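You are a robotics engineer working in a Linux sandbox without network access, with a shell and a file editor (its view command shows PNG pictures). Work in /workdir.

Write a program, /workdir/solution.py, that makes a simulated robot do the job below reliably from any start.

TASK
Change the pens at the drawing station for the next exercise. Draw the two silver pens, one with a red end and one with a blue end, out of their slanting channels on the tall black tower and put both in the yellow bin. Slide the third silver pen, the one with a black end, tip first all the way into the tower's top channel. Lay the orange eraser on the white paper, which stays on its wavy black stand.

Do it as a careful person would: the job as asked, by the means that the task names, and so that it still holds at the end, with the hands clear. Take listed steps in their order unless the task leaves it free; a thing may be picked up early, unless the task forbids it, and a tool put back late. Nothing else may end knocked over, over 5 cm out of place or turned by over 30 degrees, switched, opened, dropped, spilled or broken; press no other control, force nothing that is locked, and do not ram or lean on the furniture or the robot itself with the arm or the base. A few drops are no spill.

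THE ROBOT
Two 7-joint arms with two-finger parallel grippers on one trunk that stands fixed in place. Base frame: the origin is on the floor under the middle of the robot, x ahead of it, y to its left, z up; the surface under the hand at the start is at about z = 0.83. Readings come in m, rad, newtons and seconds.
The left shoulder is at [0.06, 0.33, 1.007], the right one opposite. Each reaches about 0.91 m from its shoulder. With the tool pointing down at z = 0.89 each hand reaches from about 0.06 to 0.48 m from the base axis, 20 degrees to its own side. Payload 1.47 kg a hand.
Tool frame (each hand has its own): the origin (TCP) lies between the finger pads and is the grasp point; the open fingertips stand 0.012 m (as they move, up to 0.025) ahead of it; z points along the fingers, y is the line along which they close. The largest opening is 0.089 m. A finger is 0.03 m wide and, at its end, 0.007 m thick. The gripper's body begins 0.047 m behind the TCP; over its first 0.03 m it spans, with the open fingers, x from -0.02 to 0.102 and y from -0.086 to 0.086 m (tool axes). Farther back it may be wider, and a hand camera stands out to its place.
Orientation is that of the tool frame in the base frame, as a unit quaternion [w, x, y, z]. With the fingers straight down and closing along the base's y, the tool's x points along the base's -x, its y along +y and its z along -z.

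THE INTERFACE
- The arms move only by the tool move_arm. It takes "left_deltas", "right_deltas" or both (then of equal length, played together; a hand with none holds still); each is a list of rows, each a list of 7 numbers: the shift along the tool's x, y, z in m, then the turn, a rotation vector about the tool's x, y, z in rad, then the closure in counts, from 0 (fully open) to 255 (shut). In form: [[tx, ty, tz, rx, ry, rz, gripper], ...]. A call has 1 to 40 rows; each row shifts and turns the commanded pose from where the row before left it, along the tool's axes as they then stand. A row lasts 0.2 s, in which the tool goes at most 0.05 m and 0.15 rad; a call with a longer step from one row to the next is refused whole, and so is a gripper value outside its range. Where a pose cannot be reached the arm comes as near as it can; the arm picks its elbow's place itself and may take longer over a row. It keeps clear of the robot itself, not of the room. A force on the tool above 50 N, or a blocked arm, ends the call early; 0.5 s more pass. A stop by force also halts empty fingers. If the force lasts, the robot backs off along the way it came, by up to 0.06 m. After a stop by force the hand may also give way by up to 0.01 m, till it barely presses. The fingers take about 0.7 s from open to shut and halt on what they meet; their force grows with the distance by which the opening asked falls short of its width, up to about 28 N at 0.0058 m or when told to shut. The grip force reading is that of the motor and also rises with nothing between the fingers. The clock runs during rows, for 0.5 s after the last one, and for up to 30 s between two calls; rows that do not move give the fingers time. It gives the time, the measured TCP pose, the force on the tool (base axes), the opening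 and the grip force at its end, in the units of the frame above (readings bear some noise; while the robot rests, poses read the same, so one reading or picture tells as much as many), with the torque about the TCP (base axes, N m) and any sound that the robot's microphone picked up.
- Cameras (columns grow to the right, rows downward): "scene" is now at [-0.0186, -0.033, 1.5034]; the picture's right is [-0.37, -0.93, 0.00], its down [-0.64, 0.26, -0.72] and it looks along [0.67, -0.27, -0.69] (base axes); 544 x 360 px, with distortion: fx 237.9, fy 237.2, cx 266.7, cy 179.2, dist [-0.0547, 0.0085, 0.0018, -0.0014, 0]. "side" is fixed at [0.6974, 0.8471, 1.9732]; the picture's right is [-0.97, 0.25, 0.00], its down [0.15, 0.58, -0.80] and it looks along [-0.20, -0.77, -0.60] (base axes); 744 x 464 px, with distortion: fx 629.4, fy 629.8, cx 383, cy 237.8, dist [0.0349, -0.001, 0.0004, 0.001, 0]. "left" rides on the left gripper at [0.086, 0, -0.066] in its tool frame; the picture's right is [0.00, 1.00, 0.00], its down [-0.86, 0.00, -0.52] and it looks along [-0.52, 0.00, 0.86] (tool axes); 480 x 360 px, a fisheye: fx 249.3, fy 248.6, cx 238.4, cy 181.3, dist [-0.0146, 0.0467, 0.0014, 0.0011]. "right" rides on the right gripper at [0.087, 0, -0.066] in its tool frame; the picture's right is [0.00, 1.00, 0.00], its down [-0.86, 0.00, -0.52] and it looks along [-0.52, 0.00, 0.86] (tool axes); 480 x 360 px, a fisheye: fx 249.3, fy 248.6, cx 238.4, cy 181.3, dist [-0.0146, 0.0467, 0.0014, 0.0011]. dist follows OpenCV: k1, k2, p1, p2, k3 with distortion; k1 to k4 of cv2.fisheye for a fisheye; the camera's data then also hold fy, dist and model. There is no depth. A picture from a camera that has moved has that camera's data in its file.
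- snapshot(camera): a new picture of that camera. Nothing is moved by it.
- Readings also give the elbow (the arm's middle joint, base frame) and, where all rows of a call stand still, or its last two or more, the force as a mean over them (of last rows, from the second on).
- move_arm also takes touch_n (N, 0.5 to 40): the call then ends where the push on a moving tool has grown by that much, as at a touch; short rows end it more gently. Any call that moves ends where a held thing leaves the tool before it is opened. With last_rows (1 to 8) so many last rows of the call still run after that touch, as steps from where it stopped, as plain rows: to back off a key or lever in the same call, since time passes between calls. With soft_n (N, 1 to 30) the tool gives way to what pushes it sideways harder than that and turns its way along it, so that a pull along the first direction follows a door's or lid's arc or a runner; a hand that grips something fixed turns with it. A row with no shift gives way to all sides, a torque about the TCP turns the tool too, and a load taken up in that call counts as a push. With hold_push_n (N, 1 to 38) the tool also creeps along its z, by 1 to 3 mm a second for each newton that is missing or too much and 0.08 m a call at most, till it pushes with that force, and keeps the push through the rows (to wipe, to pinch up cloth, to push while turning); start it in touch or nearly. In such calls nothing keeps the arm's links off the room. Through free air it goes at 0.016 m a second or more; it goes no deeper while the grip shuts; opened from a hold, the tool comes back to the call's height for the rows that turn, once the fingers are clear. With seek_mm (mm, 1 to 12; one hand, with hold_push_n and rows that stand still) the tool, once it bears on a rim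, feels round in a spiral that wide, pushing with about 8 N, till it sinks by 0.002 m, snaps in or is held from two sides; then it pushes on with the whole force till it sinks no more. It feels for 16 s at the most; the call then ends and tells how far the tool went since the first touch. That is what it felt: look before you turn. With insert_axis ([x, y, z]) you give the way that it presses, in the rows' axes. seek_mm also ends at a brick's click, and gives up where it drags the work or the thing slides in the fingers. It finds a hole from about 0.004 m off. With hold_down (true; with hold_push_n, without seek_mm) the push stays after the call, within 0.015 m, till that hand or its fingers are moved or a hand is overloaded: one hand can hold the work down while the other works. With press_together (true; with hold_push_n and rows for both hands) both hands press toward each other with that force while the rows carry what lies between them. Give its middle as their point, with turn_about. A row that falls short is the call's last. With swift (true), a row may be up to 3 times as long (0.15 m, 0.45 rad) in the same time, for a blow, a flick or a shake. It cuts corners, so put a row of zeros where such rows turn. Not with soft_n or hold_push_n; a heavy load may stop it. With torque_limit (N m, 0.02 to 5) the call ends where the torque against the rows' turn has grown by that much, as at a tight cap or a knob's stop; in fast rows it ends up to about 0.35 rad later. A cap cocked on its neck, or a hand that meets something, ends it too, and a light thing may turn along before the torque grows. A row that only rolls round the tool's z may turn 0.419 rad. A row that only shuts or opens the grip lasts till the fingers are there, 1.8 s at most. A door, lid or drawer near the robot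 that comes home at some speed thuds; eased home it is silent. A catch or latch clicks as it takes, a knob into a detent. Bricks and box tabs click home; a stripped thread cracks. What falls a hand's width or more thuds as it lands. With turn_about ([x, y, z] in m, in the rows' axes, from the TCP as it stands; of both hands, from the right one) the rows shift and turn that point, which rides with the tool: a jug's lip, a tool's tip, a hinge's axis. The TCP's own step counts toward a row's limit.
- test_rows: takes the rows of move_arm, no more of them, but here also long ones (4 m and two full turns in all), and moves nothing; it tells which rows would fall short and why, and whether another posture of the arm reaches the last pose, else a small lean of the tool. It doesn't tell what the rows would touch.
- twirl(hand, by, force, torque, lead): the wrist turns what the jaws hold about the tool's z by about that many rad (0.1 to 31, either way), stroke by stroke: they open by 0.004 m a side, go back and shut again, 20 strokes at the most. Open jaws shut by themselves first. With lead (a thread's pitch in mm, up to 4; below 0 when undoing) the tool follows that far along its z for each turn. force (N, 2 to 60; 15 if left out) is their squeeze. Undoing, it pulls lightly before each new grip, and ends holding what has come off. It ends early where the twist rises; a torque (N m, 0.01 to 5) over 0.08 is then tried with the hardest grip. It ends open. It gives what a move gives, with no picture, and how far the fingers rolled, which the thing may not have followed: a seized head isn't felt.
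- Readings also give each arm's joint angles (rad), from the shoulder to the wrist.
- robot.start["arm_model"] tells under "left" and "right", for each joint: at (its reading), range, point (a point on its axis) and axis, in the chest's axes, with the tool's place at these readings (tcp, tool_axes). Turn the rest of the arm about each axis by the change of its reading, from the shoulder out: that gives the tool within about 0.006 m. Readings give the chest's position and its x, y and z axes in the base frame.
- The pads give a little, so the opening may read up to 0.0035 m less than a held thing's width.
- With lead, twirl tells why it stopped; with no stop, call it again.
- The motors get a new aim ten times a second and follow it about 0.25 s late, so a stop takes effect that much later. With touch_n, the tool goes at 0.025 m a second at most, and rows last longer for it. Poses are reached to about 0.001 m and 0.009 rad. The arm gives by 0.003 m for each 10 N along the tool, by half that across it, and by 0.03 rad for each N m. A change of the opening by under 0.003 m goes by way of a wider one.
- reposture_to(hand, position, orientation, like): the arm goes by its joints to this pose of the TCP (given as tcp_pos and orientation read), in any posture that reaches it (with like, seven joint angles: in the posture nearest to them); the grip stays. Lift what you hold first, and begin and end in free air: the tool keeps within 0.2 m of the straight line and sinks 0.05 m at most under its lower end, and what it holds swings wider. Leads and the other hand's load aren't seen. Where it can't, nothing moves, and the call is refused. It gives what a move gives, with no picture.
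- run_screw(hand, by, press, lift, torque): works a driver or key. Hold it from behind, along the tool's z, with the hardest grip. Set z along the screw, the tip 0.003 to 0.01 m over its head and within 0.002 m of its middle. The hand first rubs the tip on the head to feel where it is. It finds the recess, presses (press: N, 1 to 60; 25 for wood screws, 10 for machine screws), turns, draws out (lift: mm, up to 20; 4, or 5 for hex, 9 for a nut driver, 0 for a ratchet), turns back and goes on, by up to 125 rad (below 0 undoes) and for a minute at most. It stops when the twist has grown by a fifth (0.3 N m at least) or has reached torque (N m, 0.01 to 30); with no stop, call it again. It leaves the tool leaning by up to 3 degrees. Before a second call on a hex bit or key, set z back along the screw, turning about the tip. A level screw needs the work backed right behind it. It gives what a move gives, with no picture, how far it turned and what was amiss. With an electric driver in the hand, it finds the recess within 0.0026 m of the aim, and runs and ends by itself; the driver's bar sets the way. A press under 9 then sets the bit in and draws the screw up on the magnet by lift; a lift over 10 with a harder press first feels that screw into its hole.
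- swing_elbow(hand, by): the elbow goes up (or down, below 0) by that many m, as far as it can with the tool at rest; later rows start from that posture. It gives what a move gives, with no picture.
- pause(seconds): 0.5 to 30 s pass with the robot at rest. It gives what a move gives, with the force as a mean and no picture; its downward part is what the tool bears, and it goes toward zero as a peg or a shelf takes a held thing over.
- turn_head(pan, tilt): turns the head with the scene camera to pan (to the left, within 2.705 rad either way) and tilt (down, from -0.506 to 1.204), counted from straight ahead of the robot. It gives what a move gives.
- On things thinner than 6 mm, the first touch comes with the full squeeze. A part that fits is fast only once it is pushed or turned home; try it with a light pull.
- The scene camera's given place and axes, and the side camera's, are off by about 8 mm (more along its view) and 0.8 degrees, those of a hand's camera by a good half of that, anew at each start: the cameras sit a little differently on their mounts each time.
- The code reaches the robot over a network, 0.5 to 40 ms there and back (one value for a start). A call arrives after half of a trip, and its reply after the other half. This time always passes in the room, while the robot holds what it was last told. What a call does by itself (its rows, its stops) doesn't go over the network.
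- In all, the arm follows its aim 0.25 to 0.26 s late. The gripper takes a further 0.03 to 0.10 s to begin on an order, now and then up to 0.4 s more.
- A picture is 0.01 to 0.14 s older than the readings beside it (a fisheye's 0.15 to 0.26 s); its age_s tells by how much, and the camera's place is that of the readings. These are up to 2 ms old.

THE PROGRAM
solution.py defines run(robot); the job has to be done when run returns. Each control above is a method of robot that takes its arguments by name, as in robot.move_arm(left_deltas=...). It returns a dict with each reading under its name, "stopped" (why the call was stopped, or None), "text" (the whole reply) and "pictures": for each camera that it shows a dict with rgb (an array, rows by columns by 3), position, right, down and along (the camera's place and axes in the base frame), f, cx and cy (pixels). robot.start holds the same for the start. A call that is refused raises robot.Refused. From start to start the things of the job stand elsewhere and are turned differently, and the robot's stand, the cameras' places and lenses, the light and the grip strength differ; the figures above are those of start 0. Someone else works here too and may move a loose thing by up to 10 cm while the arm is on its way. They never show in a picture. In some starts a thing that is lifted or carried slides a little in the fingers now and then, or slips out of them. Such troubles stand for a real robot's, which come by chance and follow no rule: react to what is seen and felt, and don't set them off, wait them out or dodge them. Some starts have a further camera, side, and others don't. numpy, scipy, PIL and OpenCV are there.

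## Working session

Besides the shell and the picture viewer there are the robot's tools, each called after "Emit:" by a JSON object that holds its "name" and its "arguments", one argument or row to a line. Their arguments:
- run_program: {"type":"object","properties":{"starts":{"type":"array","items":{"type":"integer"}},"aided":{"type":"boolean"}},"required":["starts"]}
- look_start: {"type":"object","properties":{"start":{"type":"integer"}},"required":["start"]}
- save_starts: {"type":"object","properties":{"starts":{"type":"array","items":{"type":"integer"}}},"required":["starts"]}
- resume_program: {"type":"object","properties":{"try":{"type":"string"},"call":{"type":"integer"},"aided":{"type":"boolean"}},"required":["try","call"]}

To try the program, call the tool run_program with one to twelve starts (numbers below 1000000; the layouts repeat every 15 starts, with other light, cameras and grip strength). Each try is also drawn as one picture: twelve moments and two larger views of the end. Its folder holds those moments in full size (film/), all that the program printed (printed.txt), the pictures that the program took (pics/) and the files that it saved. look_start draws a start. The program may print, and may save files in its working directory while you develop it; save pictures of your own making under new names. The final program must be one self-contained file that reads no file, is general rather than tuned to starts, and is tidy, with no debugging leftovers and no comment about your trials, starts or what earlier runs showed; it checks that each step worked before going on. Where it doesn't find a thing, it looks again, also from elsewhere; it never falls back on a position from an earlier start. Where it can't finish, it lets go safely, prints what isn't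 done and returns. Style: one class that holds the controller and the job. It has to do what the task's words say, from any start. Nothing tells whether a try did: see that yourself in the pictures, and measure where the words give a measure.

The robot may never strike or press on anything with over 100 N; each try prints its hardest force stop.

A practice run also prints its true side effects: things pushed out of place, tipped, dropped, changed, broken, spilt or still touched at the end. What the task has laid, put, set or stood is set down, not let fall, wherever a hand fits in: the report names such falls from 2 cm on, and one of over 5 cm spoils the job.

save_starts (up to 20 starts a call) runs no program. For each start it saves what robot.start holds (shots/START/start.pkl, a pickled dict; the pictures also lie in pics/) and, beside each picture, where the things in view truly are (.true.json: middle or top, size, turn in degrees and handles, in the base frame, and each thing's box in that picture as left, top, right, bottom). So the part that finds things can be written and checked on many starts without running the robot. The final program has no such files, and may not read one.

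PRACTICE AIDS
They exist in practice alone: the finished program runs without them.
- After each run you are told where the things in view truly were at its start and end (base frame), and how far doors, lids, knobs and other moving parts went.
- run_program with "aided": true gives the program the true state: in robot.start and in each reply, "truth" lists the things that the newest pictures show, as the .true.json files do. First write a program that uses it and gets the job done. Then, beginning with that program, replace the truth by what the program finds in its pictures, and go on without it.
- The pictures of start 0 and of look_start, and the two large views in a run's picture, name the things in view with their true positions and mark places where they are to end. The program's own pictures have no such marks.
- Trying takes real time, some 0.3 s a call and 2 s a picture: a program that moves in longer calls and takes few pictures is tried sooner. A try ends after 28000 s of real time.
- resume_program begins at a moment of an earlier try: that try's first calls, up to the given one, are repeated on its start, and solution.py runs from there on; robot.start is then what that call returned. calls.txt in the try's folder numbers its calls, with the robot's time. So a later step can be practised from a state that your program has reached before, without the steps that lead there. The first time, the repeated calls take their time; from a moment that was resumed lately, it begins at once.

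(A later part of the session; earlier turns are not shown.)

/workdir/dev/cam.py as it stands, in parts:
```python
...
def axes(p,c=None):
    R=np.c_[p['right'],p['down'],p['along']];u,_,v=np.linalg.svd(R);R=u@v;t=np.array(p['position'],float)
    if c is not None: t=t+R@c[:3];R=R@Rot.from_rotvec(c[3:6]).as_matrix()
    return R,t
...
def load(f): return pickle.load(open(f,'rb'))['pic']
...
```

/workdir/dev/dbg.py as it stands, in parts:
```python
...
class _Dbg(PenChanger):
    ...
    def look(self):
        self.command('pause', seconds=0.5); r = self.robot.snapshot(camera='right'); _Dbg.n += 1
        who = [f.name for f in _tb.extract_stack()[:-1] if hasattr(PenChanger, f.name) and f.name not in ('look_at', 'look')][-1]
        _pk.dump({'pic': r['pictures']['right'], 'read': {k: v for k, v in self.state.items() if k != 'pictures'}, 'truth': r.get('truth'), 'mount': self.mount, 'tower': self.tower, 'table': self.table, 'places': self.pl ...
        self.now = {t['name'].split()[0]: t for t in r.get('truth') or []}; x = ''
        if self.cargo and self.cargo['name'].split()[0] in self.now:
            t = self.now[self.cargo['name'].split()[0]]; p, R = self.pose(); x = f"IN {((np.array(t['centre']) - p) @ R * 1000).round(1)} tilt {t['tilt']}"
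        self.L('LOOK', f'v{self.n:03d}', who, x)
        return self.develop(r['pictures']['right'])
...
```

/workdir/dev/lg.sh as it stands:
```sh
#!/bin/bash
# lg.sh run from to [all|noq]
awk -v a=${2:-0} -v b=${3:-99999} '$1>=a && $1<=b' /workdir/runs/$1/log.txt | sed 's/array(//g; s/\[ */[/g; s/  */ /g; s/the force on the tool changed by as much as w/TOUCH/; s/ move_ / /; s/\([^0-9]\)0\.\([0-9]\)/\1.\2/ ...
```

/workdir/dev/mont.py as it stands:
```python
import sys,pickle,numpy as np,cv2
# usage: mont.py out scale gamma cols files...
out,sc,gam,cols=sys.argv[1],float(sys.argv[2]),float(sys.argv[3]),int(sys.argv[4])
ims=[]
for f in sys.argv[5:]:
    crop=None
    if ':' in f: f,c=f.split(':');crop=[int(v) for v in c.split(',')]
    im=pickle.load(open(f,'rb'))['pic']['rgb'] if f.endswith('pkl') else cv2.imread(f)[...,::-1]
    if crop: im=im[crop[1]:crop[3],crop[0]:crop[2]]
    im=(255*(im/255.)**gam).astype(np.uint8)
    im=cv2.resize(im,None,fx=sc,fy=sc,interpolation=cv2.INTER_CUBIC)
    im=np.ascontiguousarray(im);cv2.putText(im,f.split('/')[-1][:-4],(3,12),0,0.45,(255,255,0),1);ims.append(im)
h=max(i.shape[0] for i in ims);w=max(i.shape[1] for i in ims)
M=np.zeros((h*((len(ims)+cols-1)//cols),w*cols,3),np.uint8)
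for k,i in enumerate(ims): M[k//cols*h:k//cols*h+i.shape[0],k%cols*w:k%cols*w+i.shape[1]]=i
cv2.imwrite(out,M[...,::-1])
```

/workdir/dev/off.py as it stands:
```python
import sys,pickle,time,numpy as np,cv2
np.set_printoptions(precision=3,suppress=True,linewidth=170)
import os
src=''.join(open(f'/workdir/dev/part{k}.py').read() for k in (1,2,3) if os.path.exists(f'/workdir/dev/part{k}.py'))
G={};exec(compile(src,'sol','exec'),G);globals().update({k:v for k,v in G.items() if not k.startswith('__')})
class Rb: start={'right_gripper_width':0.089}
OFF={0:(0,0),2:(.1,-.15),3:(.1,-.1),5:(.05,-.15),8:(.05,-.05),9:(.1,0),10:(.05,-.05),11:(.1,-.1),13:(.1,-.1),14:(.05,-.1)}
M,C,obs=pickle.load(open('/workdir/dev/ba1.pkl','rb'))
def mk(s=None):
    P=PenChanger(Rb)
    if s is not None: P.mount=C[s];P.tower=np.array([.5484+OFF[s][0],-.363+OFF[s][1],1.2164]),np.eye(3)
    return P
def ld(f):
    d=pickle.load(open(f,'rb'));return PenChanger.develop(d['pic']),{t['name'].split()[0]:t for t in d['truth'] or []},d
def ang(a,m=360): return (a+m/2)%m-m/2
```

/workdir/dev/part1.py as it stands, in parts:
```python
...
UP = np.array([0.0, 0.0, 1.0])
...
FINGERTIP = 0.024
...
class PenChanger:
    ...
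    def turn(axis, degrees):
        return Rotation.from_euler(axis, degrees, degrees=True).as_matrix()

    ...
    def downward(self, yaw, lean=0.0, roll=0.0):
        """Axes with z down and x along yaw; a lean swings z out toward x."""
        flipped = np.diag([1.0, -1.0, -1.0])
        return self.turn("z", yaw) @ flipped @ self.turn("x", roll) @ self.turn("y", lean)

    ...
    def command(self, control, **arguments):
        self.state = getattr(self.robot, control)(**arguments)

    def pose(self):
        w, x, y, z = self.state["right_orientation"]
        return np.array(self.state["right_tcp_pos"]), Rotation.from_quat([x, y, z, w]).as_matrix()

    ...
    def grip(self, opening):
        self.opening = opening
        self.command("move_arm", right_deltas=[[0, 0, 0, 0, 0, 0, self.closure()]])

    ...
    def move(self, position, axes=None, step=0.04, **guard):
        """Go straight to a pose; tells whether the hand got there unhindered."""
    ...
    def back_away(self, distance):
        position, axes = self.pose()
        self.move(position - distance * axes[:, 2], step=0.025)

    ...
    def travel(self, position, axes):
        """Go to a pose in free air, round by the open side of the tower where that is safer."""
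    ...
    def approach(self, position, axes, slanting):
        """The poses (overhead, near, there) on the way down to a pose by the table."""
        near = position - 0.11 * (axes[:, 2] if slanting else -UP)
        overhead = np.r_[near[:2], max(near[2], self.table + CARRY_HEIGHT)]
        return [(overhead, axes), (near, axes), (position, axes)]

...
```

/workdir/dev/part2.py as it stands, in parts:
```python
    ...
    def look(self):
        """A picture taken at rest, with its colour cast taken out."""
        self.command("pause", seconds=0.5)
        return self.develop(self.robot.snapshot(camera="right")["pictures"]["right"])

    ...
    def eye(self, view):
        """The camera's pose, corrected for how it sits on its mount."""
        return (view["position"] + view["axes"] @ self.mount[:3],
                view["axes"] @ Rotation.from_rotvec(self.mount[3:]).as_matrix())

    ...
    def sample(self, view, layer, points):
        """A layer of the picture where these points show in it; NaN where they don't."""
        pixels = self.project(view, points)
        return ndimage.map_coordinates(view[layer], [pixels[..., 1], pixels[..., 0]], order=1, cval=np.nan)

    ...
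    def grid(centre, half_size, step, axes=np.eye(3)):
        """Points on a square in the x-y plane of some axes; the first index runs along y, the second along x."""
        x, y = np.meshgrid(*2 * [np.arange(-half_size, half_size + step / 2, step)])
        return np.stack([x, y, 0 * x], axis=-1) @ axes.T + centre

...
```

View /tmp/m.png

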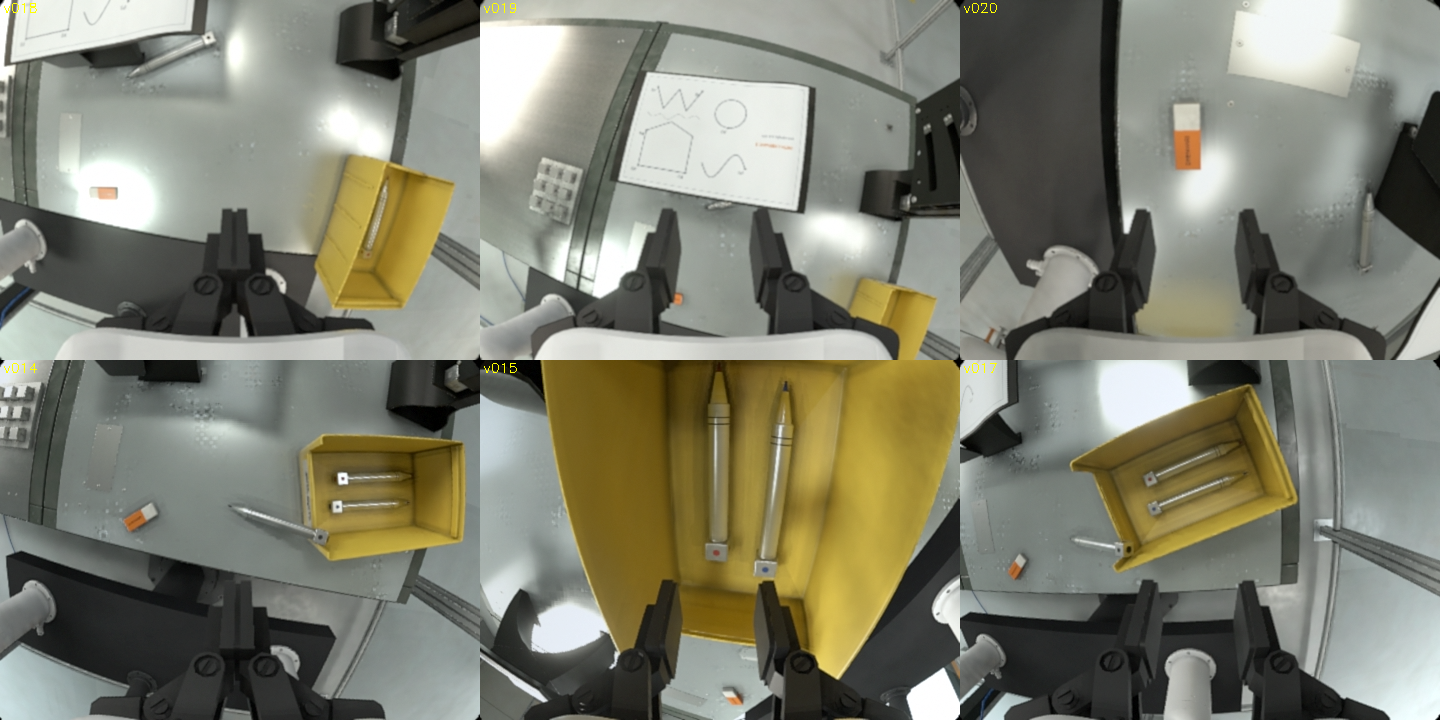

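```bash
cd /workdir/dev && python3 - <<'EOF'
import pickle
d=pickle.load(open('../runs/011_start9/v014.pkl','rb'))
for t in d['truth'][:6]: print(t)
EOF
cat > res.py <<'EOF'
# res.py RUN VIEW bodyfile : solution.py that resumes with the state of that view
import sys,pickle,base64,os
run,v,body=sys.argv[1],int(sys.argv[2]),sys.argv[3]
d=pickle.load(open(f'/workdir/runs/{run}/v{v:03d}.pkl','rb'))
st={k:d[k] for k in ('mount','tower','table','places','cargo','pens_in_tower','leads','opening') if k in d}
src=''.join(open(f'/workdir/dev/{f}').read() for f in ('part1.py','part2.py','part3.py','dbg.py'))
src+=f"\nimport base64\ndef run(robot):\n    P=_Dbg(robot); P.__dict__.update(_pk.loads(base64.b64decode({base64.b64encode(pickle.dumps(st))!r})))\n"
src+=''.join('    '+l for l in open(body))
open('/workdir/solution.py','w').write(src)
calls=[l.split()[0] for l in open(f'/workdir/runs/{run}/calls.txt') if 'snapshot' in l]
print('call',calls[v-1], len(calls))
EOF
sed -i "s/'cargo': self.cargo}/'cargo': self.cargo, 'pens_in_tower': self.pens_in_tower, 'leads': self.leads, 'opening': self.opening}/" dbg.py
cat > b1.py <<'EOF'
def truth(k):
    P.look(); return P.now.get(k)
def drag(point, axes, vec, force, k):
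    P.grip(0)
    goal = point - FINGERTIP * axes[:, 2] + 0.002 * UP
    o, n, _ = P.approach(goal + 0.01 * UP, axes, True)
    P.travel(*o); P.move(*n, step=0.02)
    a = truth(k)
    P.move(goal + 0.015 * UP, axes, step=0.015)
    P.move(goal - 0.012 * UP, axes, touch_n=force)
    P.command('pause', seconds=0.5); f0 = P.state['right_wrist_force']; p = P.pose()[0]
    P.move(p + np.array(vec) / 2, axes, step=0.008); f1 = P.state['right_wrist_force']
    P.move(p + np.array(vec), axes, step=0.008); f2 = P.state['right_wrist_force']
    P.move(P.pose()[0] + 0.01 * UP); P.back_away(0.11)
    b = truth(k)
    print(k, vec, 'dz', round(p[2] - goal[2], 4), 'F', f0, f1, f2, a and (a['centre'], a['yaw']), b and (b['centre'], b['yaw']))
    return b
P.opening = 0
c = np.array([0.529, -0.093, 0.847]); u = P.turn('z', 119)[:, 0]
b = drag(c + 0.0 * u, P.downward(-90, 0, 50), (-0.07, 0, 0), 3, 'black')
c = np.array(b['centre']) + 0.008 * UP
b = drag(c, P.downward(90, 0, 0), (-0.05, 0, 0), 3, 'black')
b = drag(np.array([0.279, 0.008, 0.842]), P.downward(90, 0, 0), (0.04, 0, 0), 3, 'eraser')
b = drag(np.array(b['centre']) + 0.006 * UP, P.downward(0, 0, 50), (0, -0.04, 0), 3, 'eraser')
EOF
python3 res.py 011_start0 18 b1.py; python3 -c "
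from off import *
P=mk();print(P.downward(-90,0,50)[:,2],P.downward(0,0,50)[:,2])"
```

```text
{'name': 'red plotting pen', 'centre': [0.533, -0.375, 0.843], 'size': [0.02, 0.02, 0.165], 'yaw': -161.0, 'tilt': 89, 'foot_top_z': [0.832, 0.854]}
{'name': 'parts bin', 'centre': [0.503, -0.361, 0.892], 'size': [0.15, 0.235, 0.125], 'yaw': -162.0, 'tilt': 0, 'foot_top_z': [0.83, 0.955], 'handles': [[0.466, -0.252, 0.895]]}
{'name': 'blue plotting pen', 'centre': [0.485, -0.379, 0.843], 'size': [0.02, 0.02, 0.165], 'yaw': -162.0, 'tilt': 89, 'foot_top_z': [0.832, 0.854]}
{'name': 'black plotting pen', 'centre': [0.419, -0.211, 0.874], 'size': [0.02, 0.02, 0.165], 'yaw': 83.0, 'tilt': 59, 'foot_top_z': [0.822, 0.925]}
{'name': 'top pen channel', 'top': [0.791, -0.363, 1.162], 'size': [0.02, 0.021], 'yaw': 0.0}
{'name': 'eraser', 'centre': [0.374, -0.001, 0.836], 'size': [0.062, 0.022, 0.012], 'yaw': -50.0, 'tilt': 0, 'foot_top_z': [0.83, 0.842]}
call 119 21
[ 0.766  0.    -0.643] [ 0.     0.766 -0.643]
```

Emit:
{"name": "resume_program", "arguments": {
  "try": "011_start0",
  "call": 119,
  "aided": true
}}

```text
start 0: the program ran to its end; ended at 252 s after 60 calls; force stops 1, the hardest at 67 N; side effects: none; picture: runs/012_start0/film.png
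truly, at the start (base frame, m): red plotting pen middle [0.625, -0.365, 1.187], turned -29.0 degrees; parts bin middle [0.296, -0.487, 0.892], turned 87.0 degrees; blue plotting pen middle [0.627, -0.362, 1.129], turned 35.0 degrees; black plotting pen middle [0.35, -0.112, 0.839], turned 90.0 degrees; top pen channel top [0.691, -0.363, 1.162], turned 0.0 degrees; eraser middle [0.279, 0.008, 0.836], turned 97.0 degrees; white paper middle [0.613, -0.01, 0.969]; aluminium cube middle [0.389, 0.347, 0.85], turned 91.0 degrees; aluminium cube middle [0.389, 0.305, 0.85], turned 90.0 degrees; aluminium cube middle [0.389, 0.389, 0.85], turned 89.0 degrees; aluminium cube middle [0.431, 0.347, 0.85], turned 91.0 degrees; aluminium cube middle [0.431, 0.305, 0.85], turned 89.0 degrees; aluminium cube middle [0.431, 0.389, 0.85], turned 89.0 degrees; aluminium cube middle [0.473, 0.347, 0.85], turned 90.0 degrees; aluminium cube middle [0.473, 0.305, 0.85], turned 89.0 degrees; silver cube tray middle [0.431, 0.347, 0.835], turned 90.0 degrees
truly, at the end (base frame, m): red plotting pen middle [0.306, -0.511, 0.843], turned -92.0 degrees; parts bin middle [0.296, -0.487, 0.892], turned 87.0 degrees; blue plotting pen middle [0.308, -0.466, 0.843], turned -92.0 degrees; black plotting pen middle [0.507, -0.094, 0.839], turned -75.0 degrees; top pen channel top [0.691, -0.363, 1.162], turned 0.0 degrees; eraser middle [0.288, -0.03, 0.836], turned 97.0 degrees; white paper middle [0.613, -0.01, 0.969]; aluminium cube middle [0.389, 0.347, 0.85], turned 91.0 degrees; aluminium cube middle [0.389, 0.305, 0.85], turned 90.0 degrees; aluminium cube middle [0.389, 0.389, 0.85], turned 89.0 degrees; aluminium cube middle [0.431, 0.347, 0.85], turned 91.0 degrees; aluminium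 cube middle [0.431, 0.305, 0.85], turned 89.0 degrees; aluminium cube middle [0.431, 0.389, 0.85], turned 89.0 degrees; aluminium cube middle [0.586, -0.402, 0.971], turned 90.0 degrees; aluminium cube middle [0.473, 0.347, 0.85], turned 90.0 degrees; aluminium cube middle [0.473, 0.305, 0.85], turned 89.0 degrees
truly, parts that move: reference pin slides from 0 (shut) to 35 (open) mm: 0 at the start, 0 to 0 on the way, 0 at the end
black (-0.07, 0, 0) dz 0.002 F [-0.4, -0.8, -0.2] [0.0, -0.8, -0.2] [0.0, -0.5, -0.2] ([0.511, -0.094, 0.839], -76.0) ([0.507, -0.094, 0.839], -75.0)
black (-0.05, 0, 0) dz 0.1214 F [-3.6, -0.2, 2.3] [0.3, -1.2, 0.3] [-0.1, 0.4, -0.6] ([0.507, -0.094, 0.839], -75.0) ([0.507, -0.094, 0.839], -75.0)
eraser (0.04, 0, 0) dz -0.0018 F [0.3, 0.3, -0.6] [-1.0, 0.8, 0.2] [0.1, 0.2, 0.3] ([0.279, 0.008, 0.836], 97.0) ([0.287, 0.009, 0.836], 97.0)
eraser (0, -0.04, 0) dz 0.0032 F [0.6, 0.5, 2.3] [-0.4, 0.5, 3.2] [-0.4, -0.8, 0.5] ([0.287, 0.009, 0.836], 97.0) ([0.288, -0.03, 0.836], 97.0)
```

```bash
cd /workdir && dev/lg.sh 012_start0 0 999 noq | cut -c1-150 | grep -v raise_e | head -60; cd runs/012_start0; python3 ../../dev/mont.py /tmp/m.png 0.6 1 3 film/01*.png film/02*.png film/03*.png film/04*.png film/05*.png film/10*.png
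```

```text
177.3 grip [.367 -.225 1.13 ] F [.1, -.2, -.6] w .0 
181.7 travel>reach [.428 -.091 1.08 ] F [.2, -.3, -1.3] w .0 
185.2 [.425 -.094 .944] F [.5, .0, .6] w .0 
186.2 LOOK v001 run 
188.4 [.511 -.093 .879] F [-.1, .3, -.2] w .0 
189.8 [.511 -.094 .866] F [-.3, -.7, 1.3] w .0 stopped in row 1 (right hand): the force on t 
192.3 [.476 -.092 .867] F [.0, -.8, -.2] w .0 
193.9 [.441 -.095 .865] F [.0, -.5, -.2] w .0 
194.6 [.441 -.095 .875] F [-.1, .0, -.2] w .0 
196.1 back_away [.355 -.094 .947] F [-.3, .6, .9] w .0 
197.1 LOOK v002 run 
197.9 grip [.356 -.094 .947] F [-.4, -.6, -.1] w .0 
199.2 travel>rise [.358 -.095 1.079] F [.1, 1.0, -.5] w .0 
205.5 travel>reach [.505 -.093 1.08 ] F [.2, .1, -.4] w .0 
207.0 [.503 -.092 .995] F [-7.6, -.5, 6.6] w .0 
208.0 LOOK v003 run 
209.2 [.503 -.092 .994] F [-4.6, -1.8, 5.2] w .0 stopped in row 3 (right hand): the force on t 
210.1 [.503 -.092 .994] F [-3.2, .1, 2.3] w .0 stopped in row 1 (right hand): the force on t 
212.4 [.479 -.092 .994] F [.3, -1.2, .3] w .0 
213.7 [.453 -.092 .995] F [-.1, .4, -.6] w .0 
214.4 [.453 -.093 1.005] F [.1, -.8, .1] w .0 
215.9 back_away [.452 -.091 1.115] F [-.2, .2, -.8] w .0 
216.9 LOOK v004 run 
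217.7 grip [.452 -.091 1.114] F [.2, .7, .2] w .0 
219.6 travel>reach [.279 .008 1.081] F [-.2, 1.1, -.6] w .0 
221.1 [.281 .008 .987] F [.4, -.2, .5] w .0 
222.1 LOOK v005 run 
224.1 [.28 .007 .884] F [.0, .9, .5] w .0 
225.7 [.279 .007 .866] F [-.4, -.2, 1.0] w .0 stopped in row 1 (right hand): the force on t 
227.8 [.299 .007 .866] F [-1.0, .8, .2] w .0 
228.9 [.319 .008 .865] F [.1, .2, .3] w .0 
229.6 [.319 .007 .876] F [.7, -.2, -.5] w .0 
231.1 back_away [.318 .007 .985] F [-.2, .1, -.2] w .0 
232.2 LOOK v006 run 
233.0 grip [.318 .007 .986] F [-.4, -.2, .5] w .0 
234.1 travel>rise [.318 .006 1.08 ] F [.2, -.1, .1] w .0 
238.2 travel>reach [.289 -.093 1.08 ] F [.2, .1, -1.0] w .0 
241.3 [.286 -.094 .94 ] F [-1.2, .2, .5] w .0 
242.4 LOOK v007 run 
244.6 [.287 -.01 .874] F [.3, .3, -.4] w .0 
245.9 [.287 -.01 .863] F [1.2, .0, 1.0] w .0 stopped in row 1 (right hand): the force on t 
248.0 [.286 -.029 .863] F [-.4, .5, 3.2] w .0 
249.1 [.288 -.05 .863] F [-.4, -.8, .5] w .0 
249.8 [.289 -.05 .873] F [-.1, -.2, .6] w .0 
251.3 back_away [.288 -.134 .943] F [1.0, -.4, 1.4] w .0 
252.4 LOOK v008 run 
```

View /tmp/m.png

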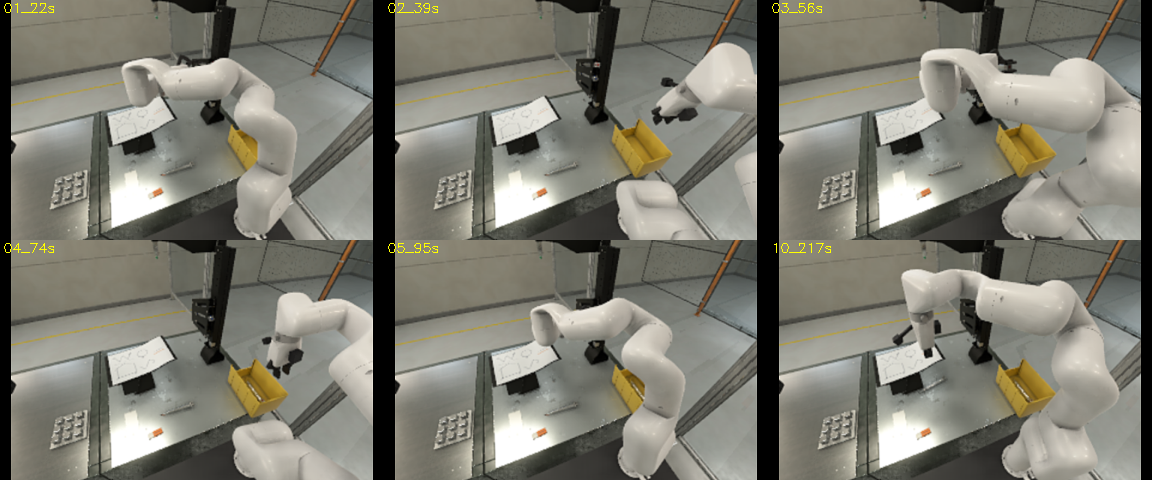

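```bash
cd /workdir/dev && cat > b1.py <<'EOF'
def truth(k):
    r = robot.snapshot(camera='side' if 'side' in robot.start['pictures'] else 'right'); 
    return {t['name'].split()[0]: t for t in r['truth']}.get(k)
def drag(k, off, axes, vec, force):
    P.grip(0)
    a = truth(k); point = np.array(a['centre']) + off + UP * (0.008 if k == 'black' else 0.006)
    goal = point - FINGERTIP * axes[:, 2] + 0.002 * UP
    o, n, _ = P.approach(goal + 0.01 * UP, axes, True)
    P.travel(*o); P.move(*n, step=0.02)
    a = truth(k); point = np.array(a['centre']) + off + UP * (0.008 if k == 'black' else 0.006)
    goal = point - FINGERTIP * axes[:, 2] + 0.002 * UP
    P.move(goal + 0.015 * UP, axes, step=0.015)
    P.move(goal - 0.02 * UP, axes, touch_n=3)
    p = P.pose()[0]
    P.move(p + np.array(vec), axes, step=0.005, hold_push_n=force, insert_axis=(-UP @ axes).tolist()); f2 = P.state['right_wrist_force']; q = P.pose()[0]; s = P.state['stopped']
    P.move(P.pose()[0] + 0.025 * UP); P.back_away(0.11)
    b = truth(k)
    print(k, off, vec, 'dz', round(p[2] - goal[2], 4), (q - p).round(3), 'F', f2, s, (np.array(b['centre']) - a['centre']).round(3), a['yaw'], b['yaw'])
drag('black', (0, 0, 0), P.downward(90, 0, 0), (0.04, 0, 0), 4)
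drag('black', (0.008, 0, 0), P.downward(-90, 0, 50), (-0.04, 0, 0), 4)
drag('black', (0.0, 0, 0), P.downward(-90, 0, -25), (0.04, 0, 0), 4)
drag('black', (0.004, 0, 0), P.downward(-90, 0, 25), (-0.04, 0, 0), 4)
drag('black', (0.0, 0, 0), P.downward(-90, 0, 25), (0, 0.04, 0), 4)
drag('eraser', (0, 0, 0), P.downward(90, 0, 0), (0.04, 0, 0), 4)
drag('eraser', (0, 0, 0), P.downward(0, 0, 50), (0, -0.04, 0), 4)
drag('eraser', (0, 0, 0), P.downward(0, 0, 25), (0.04, 0, 0), 4)
EOF
python3 res.py 011_start0 7 b1.py
```

```text
call 26 21
```

Emit:
{"name": "resume_program", "arguments": {
  "try": "011_start0",
  "call": 26,
  "aided": true
}}

```text
start 0: the program ran to its end; ended at 157 s after 97 calls; force stops 0; side effects: none; picture: runs/013_start0/film.png
truly, at the start (base frame, m): red plotting pen middle [0.625, -0.365, 1.187], turned -29.0 degrees; parts bin middle [0.296, -0.487, 0.892], turned 87.0 degrees; blue plotting pen middle [0.627, -0.362, 1.129], turned 35.0 degrees; black plotting pen middle [0.35, -0.112, 0.839], turned 90.0 degrees; top pen channel top [0.691, -0.363, 1.162], turned 0.0 degrees; eraser middle [0.279, 0.008, 0.836], turned 97.0 degrees; white paper middle [0.613, -0.01, 0.969]; aluminium cube middle [0.389, 0.347, 0.85], turned 91.0 degrees; aluminium cube middle [0.389, 0.305, 0.85], turned 90.0 degrees; aluminium cube middle [0.389, 0.389, 0.85], turned 89.0 degrees; aluminium cube middle [0.431, 0.347, 0.85], turned 91.0 degrees; aluminium cube middle [0.431, 0.305, 0.85], turned 89.0 degrees; aluminium cube middle [0.431, 0.389, 0.85], turned 89.0 degrees; aluminium cube middle [0.473, 0.347, 0.85], turned 90.0 degrees; aluminium cube middle [0.473, 0.305, 0.85], turned 89.0 degrees; silver cube tray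 middle [0.431, 0.347, 0.835], turned 90.0 degrees
truly, at the end (base frame, m): red plotting pen middle [0.625, -0.365, 1.187], turned -29.0 degrees; parts bin middle [0.296, -0.487, 0.892], turned 87.0 degrees; blue plotting pen middle [0.627, -0.362, 1.129], turned 35.0 degrees; black plotting pen middle [0.473, -0.074, 0.839], turned 90.0 degrees; top pen channel top [0.691, -0.363, 1.162], turned 0.0 degrees; eraser middle [0.357, -0.029, 0.836], turned 97.0 degrees; white paper middle [0.616, -0.006, 0.968]; aluminium cube middle [0.389, 0.347, 0.85], turned 91.0 degrees; aluminium cube middle [0.389, 0.305, 0.85], turned 90.0 degrees; aluminium cube middle [0.389, 0.389, 0.85], turned 89.0 degrees; aluminium cube middle [0.586, -0.402, 0.971], turned 90.0 degrees; aluminium cube middle [0.431, 0.347, 0.85], turned 91.0 degrees; aluminium cube middle [0.431, 0.305, 0.85], turned 89.0 degrees; aluminium cube middle [0.431, 0.389, 0.85], turned 89.0 degrees; aluminium cube middle [0.473, 0.347, 0.85], turned 90.0 degrees; aluminium cube middle [0.473, 0.305, 0.85], turned 89.0 degrees
truly, parts that move: reference pin slides from 0 (shut) to 35 (open) mm: 0 at the start, 0 to 0 on the way, 0 at the end
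black (0, 0, 0) (0.04, 0, 0) dz -0.0018 [ 0.041  0.001 -0.   ] F [-2.0, 0.5, 4.7] None [0.04 0.   0.  ] 90.0 90.0
black (0.008, 0, 0) (-0.04, 0, 0) dz 0.0483 [0. 0. 0.] F [-0.3, -0.7, -0.6] None [0. 0. 0.] 90.0 90.0
black (0.0, 0, 0) (0.04, 0, 0) dz -0.0053 [ 0.021  0.001 -0.009] F [-33.6, -4.1, 0.1] None [0.096 0.002 0.   ] 90.0 85.0
black (0.004, 0, 0) (-0.04, 0, 0) dz -0.0001 [-0.04  -0.    -0.005] F [-0.5, -0.2, -0.4] None [-0.015  0.     0.   ] 85.0 90.0
black (0.0, 0, 0) (0, 0.04, 0) dz -0.0013 [ 0.001  0.04  -0.001] F [-0.1, -1.3, 3.7] None [0.002 0.036 0.   ] 90.0 90.0
eraser (0, 0, 0) (0.04, 0, 0) dz -0.0021 [0.039 0.001 0.   ] F [-1.5, -1.1, 4.8] None [0.039 0.001 0.   ] 97.0 97.0
eraser (0, 0, 0) (0, -0.04, 0) dz 0.0028 [ 0.    -0.038 -0.   ] F [0.0, 2.0, 4.6] None [ 0.001 -0.038  0.   ] 97.0 97.0
eraser (0, 0, 0) (0.04, 0, 0) dz -0.0004 [0.039 0.    0.   ] F [-1.0, -0.4, 4.4] None [0.038 0.    0.   ] 97.0 97.0
```

```bash
cd /workdir/dev && cat > ot9.py <<'EOF'
from off import *
import glob
rows=[]
fs=[f for r in ('011_start0','011_start2','011_start3','011_start5','011_start9','011_start11','009_start0') for f in sorted(glob.glob(f'/workdir/runs/{r}/v*.pkl'))[4:40]]
tiles={'red':[],'blue':[],'black':[]}
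for f in fs:
    v,T,d=ld(f);P=mk();P.mount=d['mount'];P.table=d['table']
    rgb=d['pic']['rgb'].astype(np.float32)
    grey=rgb.mean(axis=2);plain=(grey>40)&(grey<235)&(np.ptp(rgb,axis=2)<0.35*grey);rgb/=np.median(rgb[plain]/grey[plain,None],axis=0)
    for i,k in enumerate('RGB'): v[k]=rgb[...,i]
    for k in tiles:
        t=T.get(k)
        if not t or t['centre'][2]>0.847 or (d['cargo'] and d['cargo']['name'].startswith(k)): continue
        c=np.array(t['centre']);best=None
        for s in (90,-90):
            e=c+P.turn('z',t['yaw']+s)[:,0]*0.0725+UP*0.011
            g=P.grid(e,0.016,0.001);I=np.stack([cv2.GaussianBlur(P.sample(v,l,g),(0,0),1) for l in 'RGB'],-1)
            if np.isnan(I).any(): continue
            m=-np.log(I[...,1]+15)
            ring=[np.roll(m,(round(6.5*np.cos(a)),round(6.5*np.sin(a))),(0,1)) for a in np.arange(8)*np.pi/4]
            con=(m-np.mean(ring,0)-2*np.std(ring,0))[11:22,11:22];r,cc=np.unravel_index(con.argmax(),con.shape);r+=11;cc+=11
            if best is None or con.max()>best[0]:
                R=np.mean([I[r+round(6.5*np.cos(a)),cc+round(6.5*np.sin(a))] for a in np.arange(8)*np.pi/4],0)
                best=con.max(),I[r,cc],R,np.linalg.norm(P.eye(v)[0]-e),I
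        if best and best[0]>0.08:
            rows.append((k,f[14:],*best[:4]));tiles[k].append(best[4])
pickle.dump(rows,open('dots.pkl','wb'))
import matplotlib;matplotlib.use('Agg')
EOF
python3 ot9.py 2>&1 | tail -1; python3 - <<'EOF'
import pickle,numpy as np
np.set_printoptions(precision=2,suppress=True,linewidth=200)
rows=pickle.load(open('/workdir/dev/dots.pkl','rb'))
for k in ('red','blue','black'):
    R=[r for r in rows if r[0]==k];print(k,len(R))
    C=np.array([r[3] for r in R]);G=np.array([r[4] for r in R]);D=np.array([r[5] for r in R])
    d=np.log(C+15)-np.log(G+15)
    tot=C.sum(1)+60
    F={'dist':D,'red_abs':(C[:,0]-C[:,1]-abs(C[:,1]-C[:,2]))/tot,'blue_abs':(C[:,2]-C[:,:2].max(1))/tot,'dR-dG':d[:,0]-d[:,1],'dB-dR':d[:,2]-d[:,0],'R-G diff':((C-G)[:,0]-(C-G)[:,1]),'B-R diff':((C-G)[:,2]-(C-G)[:,0]),'ring':G.mean(1),'dG':d[:,1]}
    for n,x in F.items(): print('  ',n,np.percentile(x,[0,3,10,50,90,97,100]).round(3).tolist())
EOF
```

```text
ModuleNotFoundError: No module named 'matplotlib'
red 62
   dist [0.218, 0.25, 0.263, 0.38, 0.616, 0.681, 0.692]
   red_abs [-0.117, -0.068, -0.003, 0.113, 0.142, 0.172, 0.199]
   blue_abs [-0.364, -0.336, -0.261, -0.199, -0.102, -0.061, -0.026]
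   dR-dG [-0.023, 0.067, 0.12, 0.34, 0.435, 0.523, 0.584]
   dB-dR [-0.613, -0.591, -0.488, -0.381, -0.162, -0.053, 0.054]
   R-G diff [-1.54, 1.755, 6.411, 28.047, 40.379, 44.321, 52.379]
   B-R diff [-46.545, -40.992, -34.936, -25.364, -0.139, 3.857, 8.296]
   ring [30.72, 70.381, 93.466, 113.201, 144.947, 205.435, 242.086]
   dG [-0.786, -0.74, -0.647, -0.538, -0.354, -0.231, -0.219]
blue 32
   dist [0.217, 0.222, 0.23, 0.392, 0.613, 0.633, 0.634]
   red_abs [-0.131, -0.119, -0.098, -0.038, -0.006, 0.001, 0.005]
   blue_abs [-0.221, -0.108, -0.06, 0.034, 0.079, 0.101, 0.101]
   dR-dG [-0.177, -0.144, -0.121, -0.05, -0.02, 0.013, 0.023]
   dB-dR [-0.024, -0.009, 0.097, 0.204, 0.448, 0.522, 0.579]
   R-G diff [-22.8, -18.95, -17.289, -9.893, -4.602, -2.771, -2.106]
   B-R diff [6.506, 7.308, 18.038, 24.226, 53.129, 62.223, 73.49]
   ring [65.87, 81.207, 91.851, 142.531, 213.938, 227.144, 228.419]
   dG [-0.757, -0.757, -0.752, -0.566, -0.328, -0.312, -0.298]
black 0Traceback (most recent call last):
  File "<stdin>", line 8, in <module>
    return umr_sum(a, axis, dtype, out, keepdims, initial, where)
numpy.exceptions.AxisError: axis 1 is out of bounds for array of dimension 1
```

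```bash
cd /workdir/dev && sed -i 's/for s in (90,-90):/for s in (90,-90,0,180):/; /matplotlib/d; s/best\[0\]>0.08/best[0]>0.15/' ot9.py && python3 ot9.py 2>&1 | tail -1; python3 - <<'EOF'
import pickle,numpy as np
np.set_printoptions(precision=2,suppress=True,linewidth=200)
rows=pickle.load(open('/workdir/dev/dots.pkl','rb'))
for k in ('red','blue','black'):
  for lo,hi in ((0,0.3),(0.3,0.48),(0.48,1)):
    R=[r for r in rows if r[0]==k and lo<r[5]<hi];print(k,lo,len(R),end=' ')
    if not R: print();continue
    C=np.array([r[3] for r in R]);G=np.array([r[4] for r in R]);D=np.array([r[5] for r in R])
    d=np.log(C+15)-np.log(G+15)
    F={'dR-dG':d[:,0]-d[:,1],'dB-dR':d[:,2]-d[:,0],'dG':d[:,1]}
    for n,x in F.items(): print('  ',n,np.percentile(x,[0,10,50,90,100]).round(2).tolist(),end='')
    print()
EOF
```

```text
red 0 18    dR-dG [0.37, 0.37, 0.4, 0.51, 0.58]   dB-dR [-0.61, -0.55, -0.41, -0.39, -0.38]   dG [-0.74, -0.62, -0.55, -0.47, -0.47]
red 0.3 34    dR-dG [-0.02, 0.15, 0.29, 0.43, 0.52]   dB-dR [-0.59, -0.49, -0.31, -0.18, -0.05]   dG [-0.79, -0.7, -0.57, -0.4, -0.35]
red 0.48 7    dR-dG [0.1, 0.11, 0.12, 0.23, 0.23]   dB-dR [-0.42, -0.39, -0.32, -0.06, -0.05]   dG [-0.51, -0.49, -0.37, -0.25, -0.23]
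blue 0 6    dR-dG [-0.18, -0.16, -0.13, -0.07, -0.04]   dB-dR [0.42, 0.43, 0.45, 0.55, 0.58]   dG [-0.69, -0.69, -0.6, -0.46, -0.36]
blue 0.3 24    dR-dG [-0.09, -0.08, -0.05, -0.04, -0.03]   dB-dR [0.11, 0.12, 0.2, 0.28, 0.3]   dG [-1.03, -0.76, -0.55, -0.33, -0.3]
blue 0.48 4    dR-dG [-0.02, -0.02, 0.0, 0.02, 0.02]   dB-dR [-0.02, -0.02, 0.04, 0.09, 0.1]   dG [-0.6, -0.59, -0.46, -0.33, -0.33]
black 0 9    dR-dG [-0.01, -0.01, 0.0, 0.02, 0.04]   dB-dR [-0.13, -0.07, -0.04, -0.02, -0.01]   dG [-1.21, -1.17, -0.98, -0.85, -0.75]
black 0.3 56    dR-dG [-0.03, -0.01, -0.0, 0.03, 0.07]   dB-dR [-0.18, -0.11, -0.03, -0.01, 0.01]   dG [-0.9, -0.77, -0.55, -0.4, -0.3]
black 0.48 24    dR-dG [-0.01, -0.01, 0.0, 0.01, 0.07]   dB-dR [-0.21, -0.04, -0.03, -0.02, -0.01]   dG [-0.78, -0.59, -0.35, -0.32, -0.3]
```

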